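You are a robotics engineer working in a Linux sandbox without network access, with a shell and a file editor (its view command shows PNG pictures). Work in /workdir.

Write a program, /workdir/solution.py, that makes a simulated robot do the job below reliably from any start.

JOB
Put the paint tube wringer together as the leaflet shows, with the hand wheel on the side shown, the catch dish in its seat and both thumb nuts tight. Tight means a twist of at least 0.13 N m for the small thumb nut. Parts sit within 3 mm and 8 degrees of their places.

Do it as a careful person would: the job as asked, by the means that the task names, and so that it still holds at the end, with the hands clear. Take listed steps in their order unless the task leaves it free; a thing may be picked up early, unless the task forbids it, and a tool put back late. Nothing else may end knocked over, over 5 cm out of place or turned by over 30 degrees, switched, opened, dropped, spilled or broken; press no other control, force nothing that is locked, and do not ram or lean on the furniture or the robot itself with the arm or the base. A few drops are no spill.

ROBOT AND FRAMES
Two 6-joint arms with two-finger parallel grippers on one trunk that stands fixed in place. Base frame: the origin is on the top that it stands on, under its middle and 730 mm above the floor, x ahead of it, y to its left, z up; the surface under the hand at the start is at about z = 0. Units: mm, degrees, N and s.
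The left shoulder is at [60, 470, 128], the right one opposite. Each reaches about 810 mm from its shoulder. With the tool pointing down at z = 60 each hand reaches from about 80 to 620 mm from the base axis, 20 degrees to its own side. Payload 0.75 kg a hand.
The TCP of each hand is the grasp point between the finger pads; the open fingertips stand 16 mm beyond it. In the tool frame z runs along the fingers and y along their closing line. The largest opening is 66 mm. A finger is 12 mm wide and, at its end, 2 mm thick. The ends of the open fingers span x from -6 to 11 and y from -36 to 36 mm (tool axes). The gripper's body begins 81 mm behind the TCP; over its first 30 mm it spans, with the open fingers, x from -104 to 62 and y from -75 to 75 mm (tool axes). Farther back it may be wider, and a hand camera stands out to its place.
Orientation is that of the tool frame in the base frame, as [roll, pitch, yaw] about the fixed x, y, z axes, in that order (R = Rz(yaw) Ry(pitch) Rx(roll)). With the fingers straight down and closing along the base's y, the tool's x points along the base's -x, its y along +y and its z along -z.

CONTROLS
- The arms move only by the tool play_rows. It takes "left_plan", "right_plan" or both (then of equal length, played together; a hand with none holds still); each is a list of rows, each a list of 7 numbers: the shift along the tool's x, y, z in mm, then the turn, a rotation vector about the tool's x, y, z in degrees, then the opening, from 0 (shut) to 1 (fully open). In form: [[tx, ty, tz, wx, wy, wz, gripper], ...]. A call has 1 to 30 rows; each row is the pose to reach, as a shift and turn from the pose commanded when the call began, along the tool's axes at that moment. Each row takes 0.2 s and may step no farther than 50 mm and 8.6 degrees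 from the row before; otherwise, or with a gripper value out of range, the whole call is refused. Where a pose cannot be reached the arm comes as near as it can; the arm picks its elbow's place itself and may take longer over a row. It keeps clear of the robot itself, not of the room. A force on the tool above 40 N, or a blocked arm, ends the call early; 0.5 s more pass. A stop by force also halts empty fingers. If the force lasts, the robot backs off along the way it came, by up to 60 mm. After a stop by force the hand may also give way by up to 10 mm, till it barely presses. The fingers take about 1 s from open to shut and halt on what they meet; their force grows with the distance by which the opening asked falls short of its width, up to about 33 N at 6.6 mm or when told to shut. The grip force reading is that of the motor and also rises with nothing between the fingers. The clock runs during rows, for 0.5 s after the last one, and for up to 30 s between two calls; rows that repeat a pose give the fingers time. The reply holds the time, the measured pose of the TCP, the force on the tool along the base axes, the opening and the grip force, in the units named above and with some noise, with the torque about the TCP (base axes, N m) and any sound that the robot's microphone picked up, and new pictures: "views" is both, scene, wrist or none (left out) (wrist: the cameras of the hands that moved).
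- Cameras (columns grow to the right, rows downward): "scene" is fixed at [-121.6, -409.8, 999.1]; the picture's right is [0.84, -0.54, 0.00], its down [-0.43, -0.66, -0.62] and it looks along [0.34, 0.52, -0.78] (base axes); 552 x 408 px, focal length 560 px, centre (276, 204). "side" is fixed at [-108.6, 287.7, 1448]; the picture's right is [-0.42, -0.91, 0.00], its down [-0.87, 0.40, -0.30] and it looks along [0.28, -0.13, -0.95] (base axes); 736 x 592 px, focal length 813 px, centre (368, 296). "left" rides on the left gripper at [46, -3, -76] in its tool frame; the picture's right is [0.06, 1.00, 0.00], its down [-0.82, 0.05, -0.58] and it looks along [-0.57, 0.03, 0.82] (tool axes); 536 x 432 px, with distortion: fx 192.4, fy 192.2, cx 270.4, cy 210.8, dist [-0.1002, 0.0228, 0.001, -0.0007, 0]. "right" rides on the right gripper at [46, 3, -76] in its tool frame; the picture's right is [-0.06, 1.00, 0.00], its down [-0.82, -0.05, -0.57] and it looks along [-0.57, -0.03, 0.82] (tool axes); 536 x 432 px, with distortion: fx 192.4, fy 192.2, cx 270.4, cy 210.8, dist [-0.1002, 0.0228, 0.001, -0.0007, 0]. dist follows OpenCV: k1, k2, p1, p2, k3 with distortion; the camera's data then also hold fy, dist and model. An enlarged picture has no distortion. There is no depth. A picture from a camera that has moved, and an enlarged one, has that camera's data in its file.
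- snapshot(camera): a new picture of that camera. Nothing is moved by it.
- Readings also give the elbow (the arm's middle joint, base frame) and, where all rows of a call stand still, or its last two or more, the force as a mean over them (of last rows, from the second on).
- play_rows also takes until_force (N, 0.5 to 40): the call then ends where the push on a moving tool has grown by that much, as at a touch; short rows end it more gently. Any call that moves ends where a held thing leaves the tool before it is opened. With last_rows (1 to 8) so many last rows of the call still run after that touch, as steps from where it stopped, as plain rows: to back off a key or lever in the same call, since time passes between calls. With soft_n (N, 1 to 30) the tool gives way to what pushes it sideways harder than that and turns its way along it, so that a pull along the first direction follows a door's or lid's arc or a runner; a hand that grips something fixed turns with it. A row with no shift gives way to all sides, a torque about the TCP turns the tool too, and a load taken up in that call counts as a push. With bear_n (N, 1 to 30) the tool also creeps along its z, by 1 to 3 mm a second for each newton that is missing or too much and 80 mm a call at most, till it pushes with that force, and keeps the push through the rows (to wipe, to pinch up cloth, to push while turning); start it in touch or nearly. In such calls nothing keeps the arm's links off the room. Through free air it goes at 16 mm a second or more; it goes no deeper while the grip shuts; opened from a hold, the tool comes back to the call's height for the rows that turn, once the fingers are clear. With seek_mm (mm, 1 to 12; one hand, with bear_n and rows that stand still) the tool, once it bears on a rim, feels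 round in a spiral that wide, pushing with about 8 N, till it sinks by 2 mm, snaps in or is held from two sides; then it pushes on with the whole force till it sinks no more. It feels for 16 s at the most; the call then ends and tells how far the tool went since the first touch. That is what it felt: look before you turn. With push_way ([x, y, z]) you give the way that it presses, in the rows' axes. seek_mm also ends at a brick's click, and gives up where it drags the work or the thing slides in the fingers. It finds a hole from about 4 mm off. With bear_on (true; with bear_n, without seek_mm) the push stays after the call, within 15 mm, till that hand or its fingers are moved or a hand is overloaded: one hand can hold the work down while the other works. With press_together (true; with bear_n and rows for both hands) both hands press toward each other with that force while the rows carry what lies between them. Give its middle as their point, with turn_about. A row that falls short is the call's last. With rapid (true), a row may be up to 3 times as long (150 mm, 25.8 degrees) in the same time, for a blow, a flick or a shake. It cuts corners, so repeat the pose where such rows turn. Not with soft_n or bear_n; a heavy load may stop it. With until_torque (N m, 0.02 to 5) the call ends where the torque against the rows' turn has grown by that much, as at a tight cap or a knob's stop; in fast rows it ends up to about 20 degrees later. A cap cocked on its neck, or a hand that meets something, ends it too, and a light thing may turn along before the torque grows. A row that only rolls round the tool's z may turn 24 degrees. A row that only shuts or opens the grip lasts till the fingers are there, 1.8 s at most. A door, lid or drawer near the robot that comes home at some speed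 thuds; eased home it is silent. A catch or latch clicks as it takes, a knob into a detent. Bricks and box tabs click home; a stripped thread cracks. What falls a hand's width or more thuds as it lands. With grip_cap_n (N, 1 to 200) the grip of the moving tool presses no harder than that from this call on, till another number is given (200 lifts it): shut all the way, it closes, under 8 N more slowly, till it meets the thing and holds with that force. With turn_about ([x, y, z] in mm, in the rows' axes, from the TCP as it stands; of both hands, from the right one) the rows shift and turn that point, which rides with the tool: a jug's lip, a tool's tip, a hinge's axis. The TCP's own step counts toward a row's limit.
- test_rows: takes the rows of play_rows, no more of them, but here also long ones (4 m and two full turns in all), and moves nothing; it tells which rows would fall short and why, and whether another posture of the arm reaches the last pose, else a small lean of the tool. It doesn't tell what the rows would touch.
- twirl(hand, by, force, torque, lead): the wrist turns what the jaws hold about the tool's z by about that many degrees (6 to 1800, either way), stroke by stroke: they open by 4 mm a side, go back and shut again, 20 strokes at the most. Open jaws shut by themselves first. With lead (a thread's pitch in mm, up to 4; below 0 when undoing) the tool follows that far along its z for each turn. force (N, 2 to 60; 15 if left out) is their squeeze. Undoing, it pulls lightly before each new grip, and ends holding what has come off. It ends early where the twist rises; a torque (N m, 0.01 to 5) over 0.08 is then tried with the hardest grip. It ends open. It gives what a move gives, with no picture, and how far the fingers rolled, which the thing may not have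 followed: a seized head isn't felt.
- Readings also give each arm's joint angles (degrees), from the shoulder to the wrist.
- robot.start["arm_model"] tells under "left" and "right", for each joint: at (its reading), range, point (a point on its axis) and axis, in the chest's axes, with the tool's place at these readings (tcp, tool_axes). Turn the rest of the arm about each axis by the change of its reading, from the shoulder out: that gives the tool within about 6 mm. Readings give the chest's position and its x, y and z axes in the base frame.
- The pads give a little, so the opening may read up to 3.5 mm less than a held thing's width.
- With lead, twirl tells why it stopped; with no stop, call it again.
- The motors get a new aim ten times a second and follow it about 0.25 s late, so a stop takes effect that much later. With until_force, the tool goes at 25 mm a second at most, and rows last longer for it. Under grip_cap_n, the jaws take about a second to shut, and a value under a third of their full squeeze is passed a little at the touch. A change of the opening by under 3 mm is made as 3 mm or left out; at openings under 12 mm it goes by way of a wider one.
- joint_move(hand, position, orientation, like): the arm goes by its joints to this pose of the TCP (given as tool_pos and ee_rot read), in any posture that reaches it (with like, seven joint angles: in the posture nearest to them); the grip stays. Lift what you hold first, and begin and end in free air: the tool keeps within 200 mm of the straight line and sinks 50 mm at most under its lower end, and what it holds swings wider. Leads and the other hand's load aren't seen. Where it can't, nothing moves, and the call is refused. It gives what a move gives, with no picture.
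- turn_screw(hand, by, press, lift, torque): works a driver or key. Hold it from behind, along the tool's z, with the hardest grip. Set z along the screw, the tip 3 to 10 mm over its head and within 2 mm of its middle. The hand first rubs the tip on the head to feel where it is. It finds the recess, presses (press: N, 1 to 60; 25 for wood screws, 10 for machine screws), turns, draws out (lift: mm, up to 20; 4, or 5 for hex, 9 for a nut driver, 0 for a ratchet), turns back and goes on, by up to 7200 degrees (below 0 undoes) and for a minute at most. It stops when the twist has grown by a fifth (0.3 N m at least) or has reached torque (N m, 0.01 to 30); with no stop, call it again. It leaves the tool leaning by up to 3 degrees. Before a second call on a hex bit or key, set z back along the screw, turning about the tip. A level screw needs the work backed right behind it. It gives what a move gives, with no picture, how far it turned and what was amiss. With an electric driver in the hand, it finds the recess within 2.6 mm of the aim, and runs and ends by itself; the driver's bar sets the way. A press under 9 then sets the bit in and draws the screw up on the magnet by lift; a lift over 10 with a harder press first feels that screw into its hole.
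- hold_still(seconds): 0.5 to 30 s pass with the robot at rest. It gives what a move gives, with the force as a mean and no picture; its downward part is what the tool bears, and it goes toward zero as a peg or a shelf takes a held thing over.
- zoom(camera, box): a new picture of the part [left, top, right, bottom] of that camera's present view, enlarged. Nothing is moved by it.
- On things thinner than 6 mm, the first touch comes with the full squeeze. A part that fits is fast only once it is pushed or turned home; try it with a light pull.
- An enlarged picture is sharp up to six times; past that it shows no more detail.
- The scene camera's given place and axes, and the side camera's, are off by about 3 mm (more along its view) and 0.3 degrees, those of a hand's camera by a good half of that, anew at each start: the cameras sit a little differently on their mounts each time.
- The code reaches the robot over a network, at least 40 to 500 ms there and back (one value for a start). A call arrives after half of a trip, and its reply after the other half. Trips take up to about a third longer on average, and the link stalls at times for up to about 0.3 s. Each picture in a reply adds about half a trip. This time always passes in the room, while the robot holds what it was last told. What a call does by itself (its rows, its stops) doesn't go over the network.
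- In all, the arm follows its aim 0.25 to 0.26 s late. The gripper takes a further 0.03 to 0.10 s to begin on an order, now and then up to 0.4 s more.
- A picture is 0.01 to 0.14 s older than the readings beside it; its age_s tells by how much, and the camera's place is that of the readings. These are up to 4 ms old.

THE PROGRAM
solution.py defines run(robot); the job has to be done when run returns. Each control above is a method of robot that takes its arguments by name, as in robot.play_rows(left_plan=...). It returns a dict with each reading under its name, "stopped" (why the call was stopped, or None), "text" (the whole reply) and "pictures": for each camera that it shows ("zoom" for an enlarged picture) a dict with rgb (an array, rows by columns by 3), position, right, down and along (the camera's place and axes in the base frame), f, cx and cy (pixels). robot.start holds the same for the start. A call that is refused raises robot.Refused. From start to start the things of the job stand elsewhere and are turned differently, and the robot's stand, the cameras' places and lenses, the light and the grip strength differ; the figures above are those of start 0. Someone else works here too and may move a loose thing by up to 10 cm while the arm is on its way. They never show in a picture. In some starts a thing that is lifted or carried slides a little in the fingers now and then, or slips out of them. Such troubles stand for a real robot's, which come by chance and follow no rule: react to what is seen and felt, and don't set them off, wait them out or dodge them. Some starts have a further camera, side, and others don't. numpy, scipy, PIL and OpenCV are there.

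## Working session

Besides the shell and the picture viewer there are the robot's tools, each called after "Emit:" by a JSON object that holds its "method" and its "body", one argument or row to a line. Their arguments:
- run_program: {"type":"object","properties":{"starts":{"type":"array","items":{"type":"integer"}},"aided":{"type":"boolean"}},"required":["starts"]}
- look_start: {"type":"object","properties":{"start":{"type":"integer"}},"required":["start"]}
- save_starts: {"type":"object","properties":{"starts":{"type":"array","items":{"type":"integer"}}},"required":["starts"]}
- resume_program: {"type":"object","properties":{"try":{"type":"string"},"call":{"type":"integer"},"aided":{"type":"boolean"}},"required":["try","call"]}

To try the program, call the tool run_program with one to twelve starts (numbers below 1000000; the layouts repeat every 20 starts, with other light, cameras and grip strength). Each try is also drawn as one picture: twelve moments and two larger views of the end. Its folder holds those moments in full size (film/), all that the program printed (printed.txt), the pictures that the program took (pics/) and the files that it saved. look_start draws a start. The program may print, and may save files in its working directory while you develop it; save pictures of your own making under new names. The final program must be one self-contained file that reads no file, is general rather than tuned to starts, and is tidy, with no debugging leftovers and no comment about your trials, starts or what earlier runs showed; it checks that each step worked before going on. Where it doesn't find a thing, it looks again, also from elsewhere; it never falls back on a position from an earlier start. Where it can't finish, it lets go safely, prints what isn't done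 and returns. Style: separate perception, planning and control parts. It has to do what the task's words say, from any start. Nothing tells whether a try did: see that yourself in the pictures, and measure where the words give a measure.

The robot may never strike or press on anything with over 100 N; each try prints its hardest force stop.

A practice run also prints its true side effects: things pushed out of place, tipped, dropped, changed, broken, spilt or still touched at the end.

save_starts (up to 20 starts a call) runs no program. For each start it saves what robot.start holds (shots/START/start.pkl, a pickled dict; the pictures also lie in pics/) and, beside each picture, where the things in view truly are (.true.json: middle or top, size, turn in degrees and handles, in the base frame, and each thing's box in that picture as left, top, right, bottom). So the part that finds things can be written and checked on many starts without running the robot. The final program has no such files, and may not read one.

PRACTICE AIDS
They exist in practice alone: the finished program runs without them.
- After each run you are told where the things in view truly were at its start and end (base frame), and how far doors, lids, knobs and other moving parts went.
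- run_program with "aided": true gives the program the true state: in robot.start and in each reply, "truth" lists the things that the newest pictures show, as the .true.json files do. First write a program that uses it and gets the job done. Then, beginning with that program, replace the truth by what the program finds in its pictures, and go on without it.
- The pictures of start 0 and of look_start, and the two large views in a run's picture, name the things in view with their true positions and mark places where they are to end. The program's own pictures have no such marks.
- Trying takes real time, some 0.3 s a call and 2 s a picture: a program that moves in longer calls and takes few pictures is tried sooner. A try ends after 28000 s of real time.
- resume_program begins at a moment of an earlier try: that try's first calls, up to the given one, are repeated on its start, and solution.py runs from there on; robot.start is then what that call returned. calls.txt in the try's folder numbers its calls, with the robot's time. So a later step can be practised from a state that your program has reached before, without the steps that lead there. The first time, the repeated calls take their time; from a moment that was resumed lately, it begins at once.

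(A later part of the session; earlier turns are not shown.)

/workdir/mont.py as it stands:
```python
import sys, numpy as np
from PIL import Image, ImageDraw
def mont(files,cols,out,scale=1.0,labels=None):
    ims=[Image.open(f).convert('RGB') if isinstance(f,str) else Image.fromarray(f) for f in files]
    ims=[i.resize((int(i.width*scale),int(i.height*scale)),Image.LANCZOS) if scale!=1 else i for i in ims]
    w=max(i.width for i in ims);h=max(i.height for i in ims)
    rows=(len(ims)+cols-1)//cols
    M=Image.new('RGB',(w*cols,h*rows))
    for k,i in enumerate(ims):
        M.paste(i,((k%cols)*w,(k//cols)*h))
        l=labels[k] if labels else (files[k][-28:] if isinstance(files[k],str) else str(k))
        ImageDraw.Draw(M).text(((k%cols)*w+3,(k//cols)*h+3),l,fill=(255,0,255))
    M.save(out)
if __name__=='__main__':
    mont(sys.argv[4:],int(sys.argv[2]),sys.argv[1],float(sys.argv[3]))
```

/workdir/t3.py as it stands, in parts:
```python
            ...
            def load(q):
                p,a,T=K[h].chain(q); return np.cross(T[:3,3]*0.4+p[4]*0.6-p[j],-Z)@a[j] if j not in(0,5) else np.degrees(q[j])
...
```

```bash
cd /workdir && cat src/50_kin.py dev.py t1.py t6.py
```

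```text
# ======================================================================================
# Control
# ======================================================================================

class Kinematics:
    """A six-joint arm with a ball wrist: waist, shoulder, elbow, forearm roll, wrist bend, tool roll."""

    def __init__(self, model, chest):
        points = np.array(model["point"], float)
        self.shoulder = points[1] + np.round(chest)
        self.upper = length(points[3] - points[1])
        self.fore = length(points[5] - points[3])
        self.hand = length(np.array(model["tcp"]) - points[5])
        self.roll_limit = np.radians(model["range"][6][1] - 3)
        self.bend_limit = np.radians(model["range"][5][1] - 3)

    def chain(self, q):
        """The joints' points and axes, and the tool's pose."""
        rot, at, points, axes = np.eye(3), self.shoulder, [], []
        for angle, axis, link in zip(q, (Z, Y, Y, Z, Y, Z), (0, self.upper, self.fore, 0, self.hand, 0)):
            points.append(at)
            axes.append(rot @ axis)
            rot = rot @ exp_rot(axis * angle)
            at = at + link * rot[:, 2]
        return np.array(points), np.array(axes), pose(rot, at)

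    def tool(self, q):
        return self.chain(q)[2]

    def jacobian(self, q):
        points, axes, tool = self.chain(q)
        return np.hstack([np.cross(axes, tool[:3, 3] - points), axes]).T

    def wrist(self, tool):
        return tool[:3, 3] - self.hand * tool[:3, 2]

    def spare_reach(self, tool):
        return self.upper + self.fore - length(self.wrist(tool) - self.shoulder)

    def joints(self, tool):
        """Joint angles for a tool pose, with the elbow up."""
        out = self.wrist(tool) - self.shoulder
        waist = np.arctan2(out[1], out[0])
        elbow = np.arccos(np.clip((out @ out - self.upper ** 2 - self.fore ** 2) / (2 * self.upper * self.fore), -1, 1))
        shoulder = (np.arctan2(length(out[:2]), out[2])
                    - np.arctan2(self.fore * np.sin(elbow), self.upper + self.fore * np.cos(elbow)))
        rest = (exp_rot(Z * waist) @ exp_rot(Y * (shoulder + elbow))).T @ tool[:3, :3]
        return np.array([waist, shoulder, elbow, np.arctan2(rest[1, 2], rest[0, 2]),
                         np.arccos(np.clip(rest[2, 2], -1, 1)), np.arctan2(rest[2, 1], -rest[2, 0])])

    def reaches(self, tool, spare=4.0):
        q = self.joints(tool)
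        return self.spare_reach(tool) >= spare and abs(q[5]) <= self.roll_limit and q[4] <= self.bend_limit

import glob, pickle, sys, time, json, os
_src=''
for _f in sorted(glob.glob('/workdir/src/*.py')):
    exec(compile(open(_f).read(),_f,'exec'))
from mont import mont
np.set_printoptions(precision=2,suppress=True,linewidth=170)
def draw(view,items,up=1,crop=None):
    im=cv2.resize(view.rgb,None,fx=up,fy=up,interpolation=cv2.INTER_CUBIC)
    for k,(shape,where) in enumerate(items):
        p,t=view.model_edges(shape,where)
        for u in (view.project(p)+0.5)*up-0.5:
            cv2.circle(im,(int(round(u[0]*16)),int(round(u[1]*16))),14,[(255,0,255),(0,255,255),(255,255,0),(0,80,255)][k%4],-1,cv2.LINE_AA,4)
    return im
def show(p):
    return f"{p[:3,3].round(2)} {Rotation.from_matrix(p[:3,:3]).as_euler('xyz',degrees=True).round(2)}"
def tw(t): return f"{t[:3].round(2)} {np.degrees(t[3:]).round(2)}"
def bundle(make,dims,obs,free,iters=6,reach=5,sig=spread(5,5)):
    """obs: list of [view,pose]; fits dims and poses"""
    for it in range(iters):
        sh=make(**dims); alts=[make(**{**dims,k:dims[k]+1e-4}) for k in free]
        n=len(free); N=n+6*len(obs); H=np.zeros((N,N)); g=np.zeros(N); H[:n,:n]+=np.eye(n)*3
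        res=[]
        for i,o in enumerate(obs):
            v,w=o[:2]
            eye=carry(inverse(w),v.eye); rows=sh.edges(eye)
            m=EdgeMatch(v,sh,w,reach)
            idx=np.argmin(np.linalg.norm(m.points[:,None]-rows[None,:,:3],axis=2),axis=1)
            J,r,wt=m.equations(w,max(1.0,reach*0.5*(1-it/(iters-1.5))))
            D=np.stack([np.sum(((a.edges(eye)[idx,:3]-rows[idx,:3])/1e-4@w[:3,:3].T)*J[:,:3],1) if len(a.edges(eye))==len(rows) else 0*r for a in alts],1)
            A=np.zeros((len(r),N)); A[:,:n]=D; A[:,n+6*i:n+6*i+6]=J
            H+=A.T@(A*wt[:,None]); g+=A.T@(wt*r); H[n+6*i:n+6*i+6,n+6*i:n+6*i+6]+=np.diag(1/(o[2] if len(o)>2 else sig)**2)
            res.append(m.confirmed(w).mean())
        d=np.linalg.solve(H,g)
        for k,x in zip(free,d): dims[k]+=x
        for i,o in enumerate(obs): o[1]=nudged(o[1],d[n+6*i:n+6*i+6])
    sd=np.sqrt(np.diag(np.linalg.inv(H)))[:n]
    print(' '.join(f'{k}={dims[k]:.2f}({s:.2f})' for k,s in zip(free,sd)),np.array(res))
from dev import *
L=pickle.load(open('runs/005_start0/log.pkl','rb'))
L1=pickle.load(open('runs/004_start1/log.pkl','rb'))
def frame(back=36,top=10,yi=39,yo=51,xi=4.5,xo=23.5,h=66,ch=2.5,cz=3,co=2,coz=2,floor=15,sx=16,sy=45,sr=3,sh=88,dx=-55,dr=25,dz=6,sb=0.8,w=53,l=124):
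    s=Shape(3.0)
    s.box((back-l,back),(-w,w),(0,top),'green')
    for sy_ in (-1,1):
        s.box((-xi,xi),sorted((sy_*yi,sy_*yo)),(top,floor),'green')
        for sx_ in (-1,1):
            s.prism([(sx_*x,sy_*yi,z) for x,z in ((xi,top),(xo,top),(xo,h-coz),(xo-co,h),(xi+ch,h),(xi,h-cz))],sy_*(yo-yi)*Y,'green')
        s.rod((sy_*sx,sy_*sy,h),(sy_*sx,sy_*sy,sh),sr,'steel',(0,sb))
    s.weld()
    s.circle(np.array([dx,0,top]),Z,dr,True)
    return s.finish()
if __name__=='__main__':
    V=[(View(r['pictures']['zoom']),105,k['camera']) for n,k,r in L if n=='zoom' and k.get('tag')=='wringer frame']+[(View(r['pictures']['zoom']),-45,'s') for n,k,r in L1 if n=='zoom'][:2]
    import inspect
    dims={k:float(p.default) for k,p in inspect.signature(frame).parameters.items()}
    s=frame()
    obs=[]
    for v,y,c in V:
        if c=='left': v.mask=cv2.dilate(cv2.morphologyEx(((v.rgb.max(2)<70)&(v.rgb[...,1].astype(int)-v.rgb[...,0]<4)).astype(np.uint8),cv2.MORPH_OPEN,np.ones((9,9))),np.ones((9,9)))>0
        p0=pose(None,(360,y,12)); best=None
        for a in ([0] if c!='left' else [-6,-3,0,3,6]):
            sc,p=slide_edges(s,turned(p0,turn(Z,a)),v,20,1.5)
            f=fit_shape(s,p,[v],spread(5,3 if c=='left' else .3),5)
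            f=fit_shape(s,f.pose,[v],spread(5,3 if c=='left' else .3),3)
            if best is None or f.support>best.support: best=f
        obs.append([v,best.pose])
    free=[k for k in dims if k not in('dz','l')]
    bundle(frame,dims,obs,free,8,8);bundle(frame,dims,obs,free,8,4)
    s=frame(**dims)
    for (v,w),(_,y,c) in zip(obs,V):
        true=pose(None,(360,y,12))@inverse(w)@v.pose
        print(c,show(w),'cam err',tw(twist_between(v.pose,true)))
    mont([draw(v,[(s,w)],800/v.size[0]) for v,w in [obs[i] for i in (5,6,9,10)]],2,'v/a.png')
from dev import *
import inspect
def block(wx=4,fy=6.8,oy=10.5,fx=10,h=19,fz=6,c=1.5,cz=3,wc=1.2,wz=2):
    s=Shape(1.2)
    s.prism([(x,-fy,z) for x,z in ((wx-wc,0),(wx,wz),(wx,h),(-wx,h),(-wx,wz),(wc-wx,0))],2*fy*Y,'brass')
    for k in (-1,1): s.prism([(-fx,k*y,z) for y,z in ((fy+c,fz),(oy,fz),(oy,h),(fy,h),(fy,fz+cz))],2*fx*X,'brass')
    s.weld(); return s.finish()
def plain(r=9.8,l=37.5,b=1.5,a=4,e=53,ab=0.3):
    s=Shape(2); s.rod(-l*Y,l*Y,r,'steel',(b,b))
    for k in (-1,1): s.rod(k*l*Y,k*e*Y,a,'steel',(None,ab))
    return s.finish()
def wheel(r=9.8,l=37.5,b=1.5,a=4,e=53,ab=0.3,w0=57,w1=71,wr=15.3,wb=1.5):
    s=Shape(2); s.rod(-l*Y,l*Y,r,'steel',(b,b))
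    s.rod(l*Y,e*Y,a,'steel',(None,ab)); s.rod(-l*Y,-w0*Y,a,'steel',(None,None)); s.rod(-w0*Y,-w1*Y,wr,'red',(wb,wb))
    return s.finish()
def bridge(w=24,l=55,h=8,hx=16,hy=45,hr=3.8):
    s=Shape(2); s.box((-w,w),(-l,l),(0,h),'steel')
    for k in (-1,1): s.circle(np.array([k*hx,k*hy,h]),Z,hr,True)
    return s.finish()
def nut(r=12.8,z0=4,h=14,b=0.5,hr=3.3):
    s=Shape(1.2); s.rod(z0*Z,h*Z,r,'brass',(b,b)); s.rod(0*Z,z0*Z,6,'brass',(0,None)); s.circle(h*Z,Z,hr,True); return s.finish()
def dish(r=24,h=18,b=1.5,tb=0.3,ri=21.3):
    s=Shape(2); s.rod(0*Z,h*Z,r,'white',(b,tb)); s.circle(h*Z,Z,ri,True); return s.finish()
L=pickle.load(open('runs/005_start0/log.pkl','rb')); L2=pickle.load(open('runs/008_start6/log.pkl','rb'))
ims=[]
for make,name,tag,free in ((block,'bearing block','block','wx fy oy h fz c cz wc wz'),(plain,'plain roller','plain','r l b a'),(wheel,'hand wheel roller','wheel','r l b a w0 wr wb'),(bridge,'bridge bar','bridge','w h hx hy hr'),(nut,'small thumb nut','nut','z0 b hr'),(dish,'catch dish','dish','h b ri')):
    dims={k:float(p.default) for k,p in inspect.signature(make).parameters.items()}; s=make(); obs=[]
    for LL in (L,L2):
        for n,k,r in LL:
            if n=='zoom' and k.get('tag') in (name,tag):
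                v=View(r['pictures']['zoom']); hand=k['camera'] in('left','right')
                if hand and make is not block: v.mask=cv2.dilate(cv2.morphologyEx((v.rgb.max(2)<55).astype(np.uint8),cv2.MORPH_OPEN,np.ones((25,25))),np.ones((9,9)))>0
                t=min([t for t in LL[0][2]['truth'] if t['name']==name],key=lambda t:length(v.project(t['centre'])-v.size/2))
                R=turn(Z,t['yaw']+90); p0=pose(R,t['centre']-R@s.middle); best=Fit(p0)
                for a in (-6,-3,0,3,6):
                  for dz in (-6,0,6):
                    sc,p=slide_edges(s,shifted(turned(p0,turn(Z,a)),dz*unit(p0[:3,3]-v.eye)),v,15,0.6)
                    sg=spread(5,3 if hand else .5)
                    f=fit_shape(s,p,[v],sg,2); f=fit_shape(s,f.pose,[v],sg,1)
                    if f.support>best.support: best=f
                obs.append([v,best.pose,spread(5,3 if hand else .3)])
    print(tag); bundle(make,dims,obs,free.split(),8,6); bundle(make,dims,obs,free.split(),8,4); s=make(**dims)
    for o in ([obs[-1],obs[-2],obs[4]] if make is block else [obs[-1],obs[2]] if make is not dish else [obs[-1]]):
        v,w=o[:2]; im=draw(v,[(s,w)],3); u=v.project(carry(w,s.hull))*3; a=np.maximum(u.min(0)-30,0).astype(int); b=(u.max(0)+30).astype(int); im=im[a[1]:b[1],a[0]:b[0]]
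        k=min(480/im.shape[1],380/im.shape[0]); ims.append(cv2.resize(im,None,fx=k,fy=k,interpolation=cv2.INTER_AREA))
mont(ims,4,'v/a.png')
```

```bash
cd /workdir && cat t7.py exp/base.py exp/arm.py exp/e5.py t4.py && cat shots/0/pics/*scene*.true.json | head -120
```

```text
from dev import *
from scipy.optimize import least_squares
L=pickle.load(open('runs/008_start6/log.pkl','rb'))
def rd(r,h): return pose(Rotation.from_euler('xyz',r[h+'_ee_rot'],degrees=True).as_matrix(),r[h+'_tool_pos'])
V=[]
for n,k,r in L:
    if 'time' in r: last=r
    if n=='zoom' and k.get('tag')=='own':
        v=View(r['pictures']['zoom']); v.pose=inverse(rd(last,'right'))@v.pose; V.append((v,last['right_opening']))
print(show(V[0][0].pose),[o for v,o in V])
def lines(p,o):
    xa,xb,za,zb,yt,t,dxb,dyb,dxa,dya,y0=p; out=[]
    for k in (-1,1):
        A=np.array([xa,y0+k*(o/2+yt),za]);B=np.array([xb,y0+k*(o/2+yt),zb]);A2=A+k*t*Y
        out+=[(A,B),(B,B+22*np.array([-dxb,k*dyb,-1])),(A2,A2+22*np.array([dxa,k*dya,-1]))]
    return out
def mk(p,o):
    s=Shape(0.8)
    for a,b in lines(p,o): s._add(a+np.linspace(.1,.9,16)[:,None]*(b-a),b-a,Z)
    s.box((-1,1),(-1,1),(-200,-199),edges=False); return s.finish()
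p=np.array([5,-5,16,16,0,1,.3,.07,.3,.35,0])
for reach in (25,15,10,6,4,3,3):
    data=[]
    for v,o in V:
        if o<5: continue
        s=mk(p,o); P=s.samples[:,:3]; ok=v.shows(P); u=v.project(P); nn=v.normals(P,s.samples[:,3:6])[0]
        off,w=v.edges_across(u,nn,reach if v.f>300 else max(3,reach//2)); data.append((v,o,ok,u+nn*off[:,:1],nn))
    f=lambda p: np.concatenate([np.sum((v.project(mk(p,o).samples[:,:3])-u)*nn,1)[ok] for v,o,ok,u,nn in data])
    r=least_squares(f,p,loss='cauchy'); p=r.x
print(p.round(3).tolist(),np.median(abs(r.fun)))
pickle.dump(p,open('fing.pkl','wb'))
def undist(pic):
    K=np.array([[pic['f'],0,pic['cx']-.5],[0,pic['fy'],pic['cy']-.5],[0,0,1]]);K2=K.copy();K2[1,1]=K2[0,0]
    return {**pic,'rgb':cv2.undistort(pic['rgb'],K,np.array(pic['dist']),None,K2)}
res={'left':[],'right':[]}
for i in range(20):
    s=pickle.load(open(f'shots/{i}/start.pkl','rb'))
    for h in res:
        v=View(undist(s['pictures'][h])); v.pose=inverse(rd(s,h))@v.pose
        sh=mk(p,s[h+'_opening']); sh.middle=np.zeros(3); best=Fit(pose())
        for dz in (-5,0,5):
            sc,w=slide_edges(sh,pose(None,dz*Z),v,8,0.5); f=fit_shape(sh,w,[v],spread(5,0.001),2)
            if f.support>best.support: best=f
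        res[h].append([*best.pose[:3,3],best.support])
for h in res: a=np.array(res[h]); print(h,a.mean(0),a.std(0),a[[3,9,6]])
mont([draw(v,[(mk(p,o),pose())],1.5) for v,o in (V[0],V[5])],2,'v/a.png')
import pickle, time
import numpy as np
from scipy.spatial.transform import Rotation as Rot
LOG=[]
class Rec:
    def __init__(s,robot): s.r=robot; s.last=dict(robot.start); LOG.append(('start',{},robot.start))
    def __getattr__(s,n):
        def f(**k):
            r=getattr(s.r,n)(**k); LOG.append((n,k,r))
            if 'time' in r: s.last.update(r)
            return r
        return f
def save(): pickle.dump(LOG,open('log.pkl','wb'))
def down(yaw):
    "tool pointing down, tool x heading yaw in base"
    return Rot.from_euler('xyz',[180,0,yaw],degrees=True).as_matrix()
def xpose(R,h):
    return Rot.from_euler('xyz',R.last[h+'_ee_rot'],degrees=True).as_matrix(), np.array(R.last[h+'_tool_pos'],float)
def go(R,h,p,M,g=1.0,it=2,step=30,**k):
    for i in range(it):
        M0,p0=xpose(R,h)
        d=M0.T@(np.array(p,float)-p0); w=np.degrees(Rot.from_matrix(M0.T@M).as_rotvec())
        n=int(min(28,max(1,np.ceil(max(np.linalg.norm(d)/step,np.linalg.norm(w)/8)))))
        rows=[[*map(float,d*(j+1)/n),*map(float,w*(j+1)/n),g] for j in range(n)]
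        rows+= [rows[-1]]
        r=R.play_rows(**{h+'_plan':rows},**k)
    return r
def proj(p,P):
    d=np.array(P,float)-p['position']
    z=d@p['along']
    return p['cx']+p['f']*(d@p['right'])/z, p['cy']+p['f']*(d@p['down'])/z, p['f']/z
def zoomat(R,cam,P,half):
    p=R.r.start['pictures'][cam]; u,v,sc=proj(p,P); h=half*sc; H,W=p['rgb'].shape[:2]; w=h*W/H
    return R.zoom(camera=cam,box=[int(u-w),int(v-h),int(u+w),int(v+h)])
class A:
    def __init__(s,R,h):
        s.R=R;s.h=h;s.k=Kinematics(R.r.start['arm_model'][h],R.r.start['chest position'])
    def read(s): return pose(*xpose(s.R,s.h))
    def jm(s,T):
        r=s.R.joint_move(hand=s.h,position=[float(x) for x in T[:3,3]],orientation=[float(x) for x in Rotation.from_matrix(T[:3,:3]).as_euler('xyz',degrees=True)]); s.cmd=T; LOG[-1][1]['cmd']=T
    def play(s,Ts,g=1,tag=None,**k):
        rows=[]
        for T in Ts:
            D=inverse(s.cmd)@T; rows.append([*map(float,D[:3,3]),*map(float,np.degrees(log_rot(D[:3,:3]))),g])
        r=s.R.play_rows(**{s.h+'_plan':rows},**k); s.cmd=Ts[-1]; LOG[-1][1]['cmd']=s.cmd; LOG[-1][1]['tag']=tag; LOG[-1][1]['h']=s.h
        return r
def path(a,T,**k):
    q0=a.k.joints(a.cmd); q1=a.k.joints(T); n=2
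    while True:
        Ts=[a.k.tool(q0+(q1-q0)*i/n) for i in range(n+1)]
        g=np.array([gap(x,y) for x,y in zip(Ts,Ts[1:])]).max(0)
        if g[0]<35 and g[1]<8: break
        n+=1
    Ts=Ts[1:]
    while Ts: a.play(Ts[:30],**k); Ts=Ts[30:]
def hz(R,h,P,half,tag):
    r=R.snapshot(camera=h); p=r['pictures'][h]; LOG[-1][1]['tag']=tag+'_full'
    u,v,sc=proj(p,P); hh=max(36,half*sc+12); w=hh*536/432
    R.zoom(camera=h,box=[int(max(0,u-w)),int(max(0,v-hh)),int(min(536,u+w)),int(min(432,v+hh))]); LOG[-1][1]['tag']=tag
def lean(head,tilt): return turn(Z,head)@turn(Y,-tilt)@down(180)
def run(robot):
    R=Rec(robot)
    arms={h:A(R,h) for h in ('left','right')}
    for h,s in (('left',1),('right',-1)): arms[h].jm(pose(down(180),[330,s*430,240]))
    for h,c,head,tag,half in (('left',[407,457,22],0,'block',30),('left',[393,355,22],-13,'block',30),('left',[384,260,30],-25,'plain',70),('right',[452,-311,21],15,'dish',40),('right',[449,-169,19],40,'nut',30),('right',[385,-140,26],50,'bridge',70)):
        a=arms[h]; M=lean(head,55); p=np.array(c)-turn(Z,head)[:,0]*20; p[2]=68
        path(a,pose(M,p+[0,0,100])); path(a,pose(M,p)); a.play([a.cmd]*2)
        hz(R,h,c,half,tag); path(a,pose(M,p+[0,0,100]))
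    a,b=arms['left'],arms['right']
    path(a,pose(down(120),[290,172,170])); path(a,pose(down(230),[290,172,90]));hz(R,'left',[293,172,25],70,'wheel');path(a,pose(down(230),[290,172,170]))
    path(a,pose(lean(-90,70),[330,70,250]))
    for yaw in (270,180,225):
        path(b,pose(down(yaw),[330,-40,200]),g=0.4); b.play([b.cmd]*2,g=0.4)
        hz(R,'left',[330,-40,220],75,'grip')
    for g in (1,0.72,0.4,0.3,0):
        b.play([b.cmd],g=g); R.zoom(camera='right',box=[0,0,536,432]); LOG[-1][1]['tag']='own'; R.zoom(camera='right',box=[170,130,370,290]); LOG[-1][1]['tag']='own'
    save()
from dev import *
from plot import plot
out=pickle.load(open('cal.pkl','rb'))
P=[]
def feats(o,k,names):
    p,a,T=k.chain(o['q']); c=o['cam'][:3,3]
    J=np.hstack([np.cross(a,c-p),a]).T
    cols=[]
    load=np.array([np.cross(T[:3,3]*0.4+p[4]*0.6-p[j],-Z)@a[j] for j in range(6)])
    R=T[:3,:3]
    for n in names:
        if n=='off': cols+=list(J.T*np.radians(1))
        if n=='cam': cols+=[np.r_[R[:,i],0,0,0] for i in range(3)]+[np.r_[0,0,0,R[:,i]]*np.radians(.1) for i in range(3)]
        if n=='flex': cols+=[J[:,j]*np.radians(1)*load[j]/(300 if j<3 else 80) for j in (1,2,3,4)]
        if n=='gain': cols+=[J[:,j]*(o['q'][j]-[0,0.3,1.3,0,1.5,0][j])*0.01 for j in range(6)]
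        if n=='base': cols+=[np.r_[e,0,0,0] for e in np.eye(3)]
        if n=='tilt': cols+=[np.r_[np.cross(e,c-p[0]),e]*np.radians(1) for e in np.eye(3)[:2]]
        if n=='wrot': cols+=[np.r_[np.cross(e,c-T[:3,3]),e]*np.radians(1) for e in np.eye(3)]
        if n=='back': cols+=[J[:,j]*np.radians(1)*o['sg'][j] for j in range(6)]
        if n=='gback': cols+=[J[:,j]*np.radians(1)*np.tanh(load[j]/3) for j in (3,4)]
    return np.array(cols).T
W=np.diag(1/spread(0.3,0.08))
for names in (['off','cam'],['off','cam','flex'],['off','cam','flex','base'],['off','cam','flex','gain'],['off','cam','flex','tilt'],['off','cam','flex','back','gback']):
  print(names)
  for D in sorted(set(o['D'] for o in out)):
    for h in ('left','right'):
        O=[o for o in out if o['D']==D and o['h']==h]; k=Kinematics(O[0]['am'],[0,0,128])
        A=np.vstack([W@feats(o,k,names) for o in O]); b=np.concatenate([W@twist_between(o['cam'],o['true']) for o in O])
        x=np.linalg.solve(A.T@A+np.eye(A.shape[1])/9,A.T@b); r=((b-A@x).reshape(-1,6)@np.linalg.inv(W))
        print('  ',tw(r.std(0)),x.round(1 if 'back' not in names else 2))
        if len(names)==2:
            e=np.degrees([o['qc']-o['q'] for o in O]); sg=np.array([o['sg'] for o in O])
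            m=(e[::2]+e[1::2])/2; d=(e[::2]-e[1::2])/2*sg[::2]
            P.append(plot([(range(len(m)),m[:,j]) for j in range(6)],'mean',400,300)); print('     band',d.mean(0),d.std(0))
mont(P,4,'v/a.png')
{"time_s": 0.0, "things": [{"name": "hand wheel roller", "centre": [236.0, 350.0, 22.0], "size": [124.0, 32.0, 32.0], "yaw": -164.0, "tilt": 0, "foot_top_z": [6.0, 38.0], "box": [202, 169, 245, 206]}, {"name": "plain roller", "centre": [385.0, 310.0, 30.0], "size": [106.0, 20.0, 20.0], "yaw": -90.0, "tilt": 10, "foot_top_z": [18.0, 41.0], "box": [276, 152, 303, 183]}, {"name": "bearing block", "centre": [377.0, 485.0, 22.0], "size": [21.0, 20.0, 19.0], "yaw": -106.0, "tilt": 0, "foot_top_z": [12.0, 31.0], "box": [242, 121, 253, 132]}, {"name": "bearing block", "centre": [225.0, 265.0, 22.0], "size": [21.0, 20.0, 19.0], "yaw": 30.0, "tilt": 0, "foot_top_z": [12.0, 31.0], "box": [234, 204, 247, 218]}, {"name": "bridge bar", "centre": [385.0, -90.0, 26.0], "size": [110.0, 48.0, 8.0], "yaw": -90.0, "tilt": 0, "foot_top_z": [22.0, 30.0], "box": [376, 269, 432, 324]}, {"name": "catch dish", "centre": [309.0, -123.0, 21.0], "size": [48.0, 48.0, 18.0], "yaw": -127.0, "tilt": 0, "foot_top_z": [12.0, 30.0], "box": [371, 316, 398, 343]}, {"name": "small thumb nut", "centre": [262.0, 18.0, 19.0], "size": [26.0, 26.0, 14.0], "yaw": -175.0, "tilt": 0, "foot_top_z": [12.0, 26.0], "box": [313, 280, 327, 294]}, {"name": "small thumb nut", "centre": [210.0, 81.0, 19.0], "size": [26.0, 26.0, 14.0], "yaw": -129.0, "tilt": 0, "foot_top_z": [12.0, 26.0], "box": [274, 269, 287, 283]}, {"name": "wringer frame", "centre": [334.0, 105.0, 56.0], "size": [106.0, 124.0, 88.0], "yaw": -90.0, "tilt": 0, "foot_top_z": [12.0, 100.0], "box": [285, 194, 362, 273]}, {"name": "tube wringer board", "centre":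 [340.0, 105.0, 15.0], "size": [860.0, 280.0, 30.0], "yaw": -90.0, "tilt": 0, "foot_top_z": [0.0, 30.0], "box": [175, 104, 527, 408]}]}
```

View /workdir/start0/pics/000_scene.png

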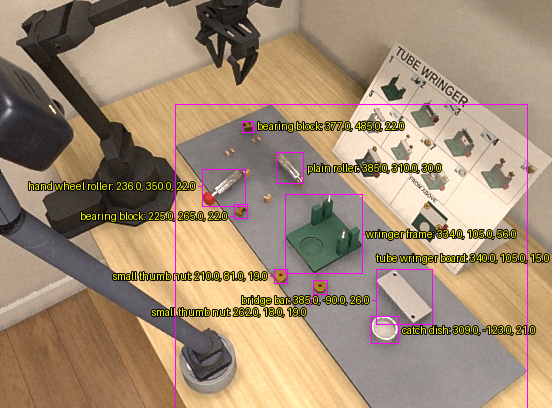

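View /workdir/start0/pics/000_side.png

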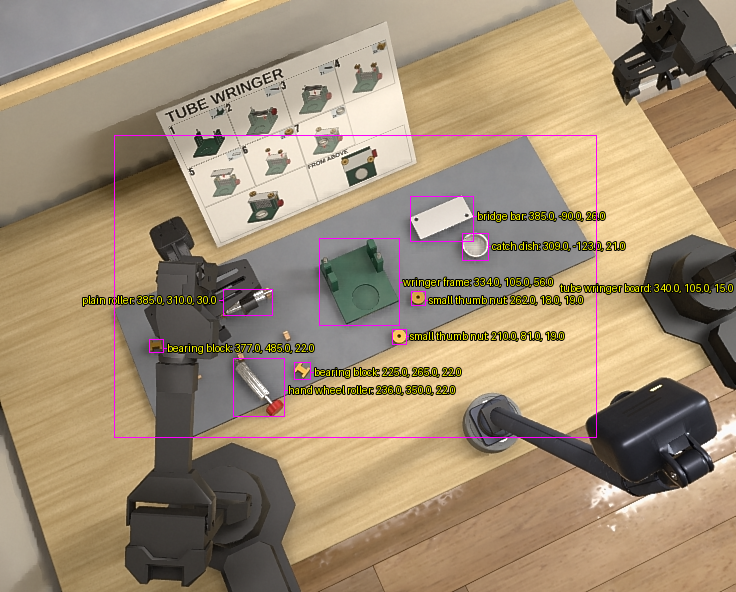

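```bash
cd /workdir && python3 t6.py && ls runs/008_start6 runs/008_start6/pics | head -80
```

```text
block
wx=4.12(0.01) fy=6.65(0.01) oy=10.70(0.01) h=19.44(0.10) fz=7.17(0.10) c=1.35(0.10) cz=2.01(0.07) wc=2.51(0.21) wz=1.46(0.11) [0.84 0.91 0.92 0.95 0.97 0.98 0.99 0.96 0.97 0.99 0.9  0.95]
wx=4.12(0.01) fy=6.65(0.01) oy=10.70(0.01) h=19.45(0.10) fz=7.17(0.10) c=1.36(0.10) cz=2.02(0.07) wc=2.53(0.21) wz=1.47(0.11) [0.84 0.91 0.92 0.95 0.97 0.98 0.99 0.96 0.97 0.99 0.9  0.95]
plain
r=9.93(0.02) l=38.12(0.05) b=1.72(0.11) a=3.95(0.03) [0.79 0.92 0.88 0.93 0.89 0.76]
r=9.93(0.02) l=38.11(0.05) b=1.70(0.11) a=3.95(0.03) [0.78 0.91 0.88 0.93 0.89 0.76]
wheel
r=9.82(0.02) l=37.95(0.05) b=1.78(0.10) a=3.72(0.04) w0=56.20(0.05) wr=15.50(0.05) wb=2.09(0.08) [0.86 0.78 0.85 0.84 0.74 0.82]
r=9.82(0.02) l=37.95(0.05) b=1.78(0.10) a=3.77(0.04) w0=56.20(0.05) wr=15.53(0.05) wb=2.12(0.08) [0.86 0.78 0.86 0.84 0.73 0.82]
bridge
w=23.98(0.03) h=7.77(0.06) hx=15.97(0.05) hy=45.00(0.05) hr=3.74(0.03) [0.97 0.96 0.82 0.98 0.97 0.95]
w=23.98(0.03) h=7.77(0.06) hx=15.97(0.05) hy=45.00(0.05) hr=3.74(0.03) [0.97 0.96 0.82 0.98 0.97 0.95]
nut
z0=4.21(0.05) b=-0.03(0.02) hr=3.41(0.02) [0.91 0.89 0.8  0.77 0.8  0.82 0.8  0.71]
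z0=4.19(0.05) b=-0.06(0.02) hr=3.42(0.02) [0.91 0.89 0.81 0.79 0.81 0.81 0.81 0.7 ]
dish
h=17.76(0.19) b=1.45(0.22) ri=20.61(0.02) [0.93 0.88 0.96 0.97 0.67 0.83]
h=17.75(0.19) b=1.44(0.22) ri=20.61(0.02) [0.93 0.87 0.96 0.97 0.68 0.83]
runs/008_start6:
calls.txt
film
film.png
log.pkl
pics
printed.txt
solution.py

runs/008_start6/pics:
000_left.json
000_left.png
000_right.json
000_right.png
000_scene.json
000_scene.png
000_side.json
000_side.png
007_left.json
007_left.png
008_zoom.json
008_zoom.png
014_left.json
014_left.png
015_zoom.json
015_zoom.png
021_left.json
021_left.png
022_zoom.json
022_zoom.png
029_right.json
029_right.png
030_zoom.json
030_zoom.png
036_right.json
036_right.png
037_zoom.json
037_zoom.png
043_right.json
043_right.png
044_zoom.json
044_zoom.png
049_left.json
049_left.png
050_zoom.json
050_zoom.png
057_left.json
057_left.png
058_zoom.json
058_zoom.png
062_left.json
062_left.png
063_zoom.json
063_zoom.png
066_left.json
066_left.png
067_zoom.json
067_zoom.png
070_zoom.json
070_zoom.png
071_zoom.json
071_zoom.png
073_zoom.json
073_zoom.png
074_zoom.json
074_zoom.png
077_zoom.json
077_zoom.png
078_zoom.json
078_zoom.png
080_zoom.json
080_zoom.png
081_zoom.json
081_zoom.png
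083_zoom.json
083_zoom.png
084_zoom.json
084_zoom.png
```

View /workdir/v/a.png

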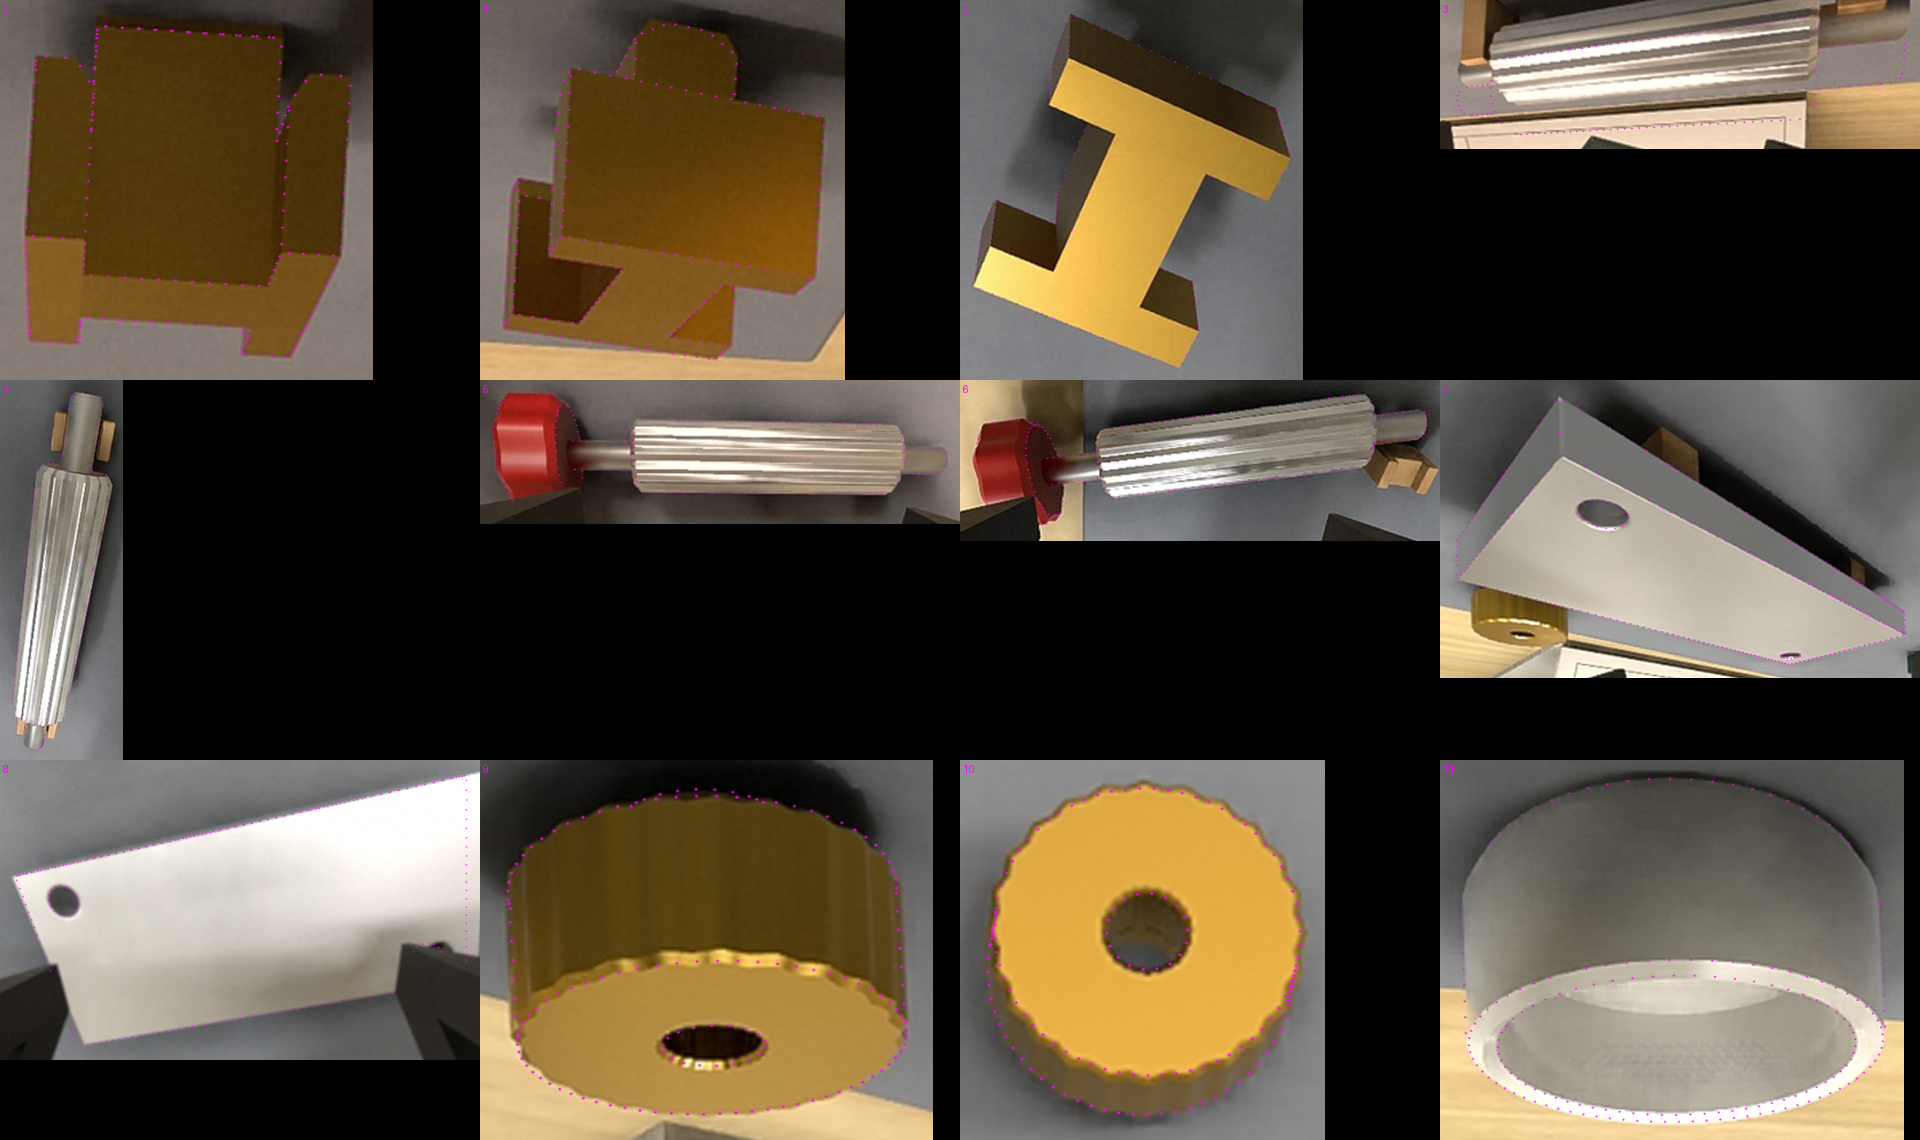

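```bash
cd /workdir && ls runs/003_start0/pics runs/004_start1/pics | head -60; cat runs/003_start0/calls.txt | head -30; python3 mont.py v/b.png 3 0.9 runs/008_start6/pics/007_left.png runs/008_start6/pics/058_zoom.png runs/008_start6/pics/063_zoom.png runs/008_start6/pics/067_zoom.png runs/008_start6/pics/070_zoom.png runs/008_start6/pics/077_zoom.png
```

```text
runs/003_start0/pics:
000_left.json
000_left.png
000_right.json
000_right.png
000_scene.json
000_scene.png
000_side.json
000_side.png
001_zoom.json
001_zoom.png
002_zoom.json
002_zoom.png
003_zoom.json
003_zoom.png
004_zoom.json
004_zoom.png
005_zoom.json
005_zoom.png
006_zoom.json
006_zoom.png
007_zoom.json
007_zoom.png
008_zoom.json
008_zoom.png
009_zoom.json
009_zoom.png
010_zoom.json
010_zoom.png
011_zoom.json
011_zoom.png
013_zoom.json
013_zoom.png
014_zoom.json
014_zoom.png
015_zoom.json
015_zoom.png
016_zoom.json
016_zoom.png
017_zoom.json
017_zoom.png
018_zoom.json
018_zoom.png
019_zoom.json
019_zoom.png
020_zoom.json
020_zoom.png
021_zoom.json
021_zoom.png
022_zoom.json
022_zoom.png
024_zoom.json
024_zoom.png
025_zoom.json
025_zoom.png

runs/004_start1/pics:
000_left.json
000_left.png
000_right.json
1 0.2 s zoom
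2 0.7 s zoom
3 1.2 s zoom
4 1.8 s zoom
5 2.2 s zoom
6 2.8 s zoom
7 3.3 s zoom
8 3.8 s zoom
9 4.3 s zoom
10 4.8 s zoom
11 5.3 s zoom
12 5.8 s zoom
13 6.3 s zoom
14 6.8 s zoom
15 7.3 s zoom
16 7.8 s zoom
17 8.3 s zoom
18 8.9 s zoom
19 9.4 s zoom
20 9.9 s zoom
21 10.4 s zoom
22 10.9 s zoom
23 11.4 s zoom
```

View /workdir/v/b.png

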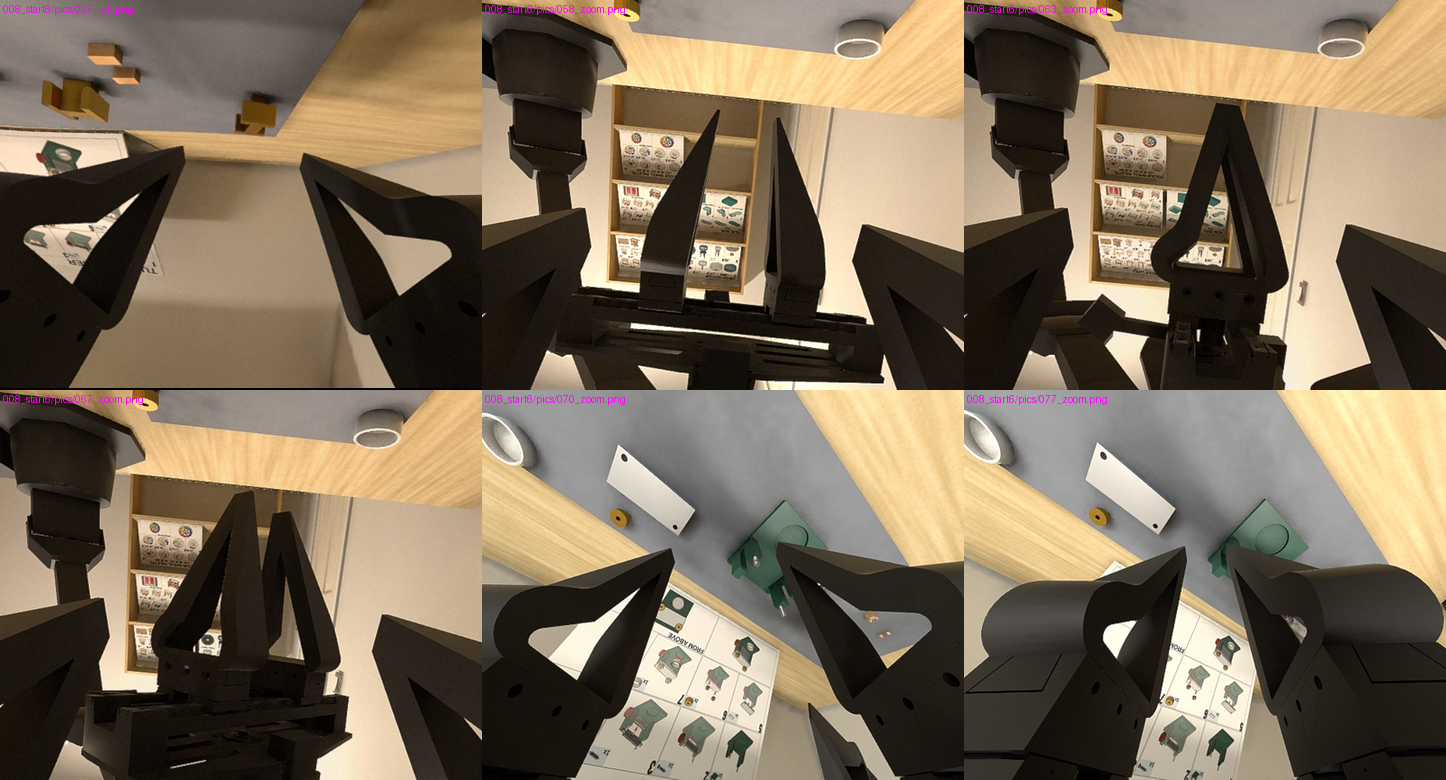

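```bash
cd /workdir && python3 mont.py v/c.png 3 0.9 runs/003_start0/pics/00[1-6]_zoom.png; python3 -c "
import json,glob
for i in range(20):
    T={}
    for f in glob.glob(f'shots/{i}/pics/*.true.json'):
        for t in json.load(open(f))['things']: T[(t['name'],tuple(t['centre']))]=t
    yF=[t for t in T.values() if 'frame' in t['name']][0]['centre'][1]
    print(i,'yF',yF,' | '.join(f\"{t['name'].split()[-1 if 'hand' not in t['name'] else 1][:3]} {t['centre'][0]:.0f},{t['centre'][1]:.0f},{t['centre'][2]:.0f} {t['yaw']:.0f}\" for k,t in sorted(T.items()) if any(w in t['name'] for w in ('block','nut','dish','hand'))))
"
```

```text
0 yF 105.0 blo 225,265,22 30 | blo 377,485,22 -106 | dis 309,-123,21 -127 | whe 236,350,22 -164 | nut 210,81,19 -129 | nut 262,18,19 -175
1 yF -45.0 blo 286,261,22 -119 | blo 455,177,22 121 | dis 231,-336,21 -171 | whe 205,138,25 91 | nut 238,-407,19 -161 | nut 265,-209,19 -23
2 yF 105.0 blo 204,274,22 154 | blo 454,345,22 -179 | dis 271,-170,21 157 | whe 187,90,19 30 | nut 202,-31,19 -5 | nut 260,-301,19 -101
3 yF 55.0 blo 209,119,22 -11 | blo 423,395,22 -92 | dis 220,-180,21 -165 | whe 249,304,25 -151 | nut 216,-259,19 157 | nut 306,-216,19 -151
4 yF -45.0 blo 289,406,11 77 | blo 466,259,22 -168 | dis 203,-339,21 58 | whe 391,362,24 -99 | nut 247,-178,19 -131 | nut 307,-434,19 60
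5 yF 105.0 blo 252,217,22 123 | blo 477,380,22 -145 | dis 281,-49,21 -105 | whe 320,257,25 -94 | nut 280,-286,19 -40 | nut 296,-158,19 38
6 yF 55.0 blo 393,355,22 -103 | blo 407,457,22 -13 | dis 452,-311,21 175 | whe 293,172,25 -38 | nut 211,-302,19 -39 | nut 449,-169,19 -179
7 yF -45.0 blo 232,37,22 3 | blo 454,285,22 -66 | dis 211,-411,21 8 | whe 254,131,25 -44 | nut 211,-87,19 -105 | nut 273,-415,19 -8
8 yF -45.0 blo 308,122,22 -60 | blo 315,408,10 5 | dis 288,-144,21 72 | whe 557,255,13 -90 | nut 227,-63,19 77 | nut 419,-368,19 -111
9 yF 5.0 blo 328,255,22 -17 | blo 470,290,22 -136 | dis 271,-146,21 38 | whe 208,138,23 39 | nut 272,-277,19 165 | nut 330,-319,19 -105
10 yF -45.0 blo 214,61,22 -138 | blo 329,203,22 -159 | dis 336,-388,21 92 | whe 223,146,22 -175 | nut 206,-358,19 -28 | nut 213,-128,19 -58
11 yF -45.0 blo 344,238,22 -160 | blo 345,348,22 -16 | dis 238,-406,21 -24 | whe 453,334,25 -83 | nut 236,-188,19 179 | nut 318,-320,19 -125
12 yF 55.0 blo 218,260,22 137 | blo 324,273,22 -54 | dis 261,-41,21 -179 | whe 231,139,25 86 | nut 191,-31,10 -56 | nut 308,-346,19 46
13 yF 105.0 blo 233,279,22 -98 | blo 452,388,22 116 | dis 216,142,21 66 | whe 180,352,18 2 | nut 262,-145,19 12 | nut 263,-269,19 145
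14 yF 55.0 blo 243,179,22 53 | blo 316,467,22 154 | dis 306,-245,21 119 | whe 427,412,25 -66 | nut 209,-176,19 -142 | nut 399,-353,19 103
15 yF 155.0 blo 311,518,22 -84 | blo 392,540,22 -14 | dis 211,283,21 -39 | whe 96,197,13 88 | nut 241,27,19 168 | nut 365,-225,19 117
16 yF 5.0 blo 213,67,22 -131 | blo 263,110,22 -28 | dis 365,-377,21 -97 | whe 124,270,13 -130 | nut 229,-275,19 51 | nut 241,-347,19 -53
17 yF 155.0 blo 307,337,22 149 | blo 463,489,22 116 | dis 233,-160,21 103 | whe 151,119,16 144 | nut 219,-4,19 -70 | nut 462,-119,19 12
18 yF 55.0 blo 299,166,22 18 | blo 419,404,22 -121 | dis 223,-222,21 169 | whe 130,328,13 -121 | nut 225,-39,19 62 | nut 292,-348,19 -71
19 yF 55.0 blo 235,145,22 -24 | blo 478,387,22 -21 | dis 259,-163,21 -22 | whe 249,261,25 146 | nut 191,-174,10 101 | nut 340,-340,19 -74
```

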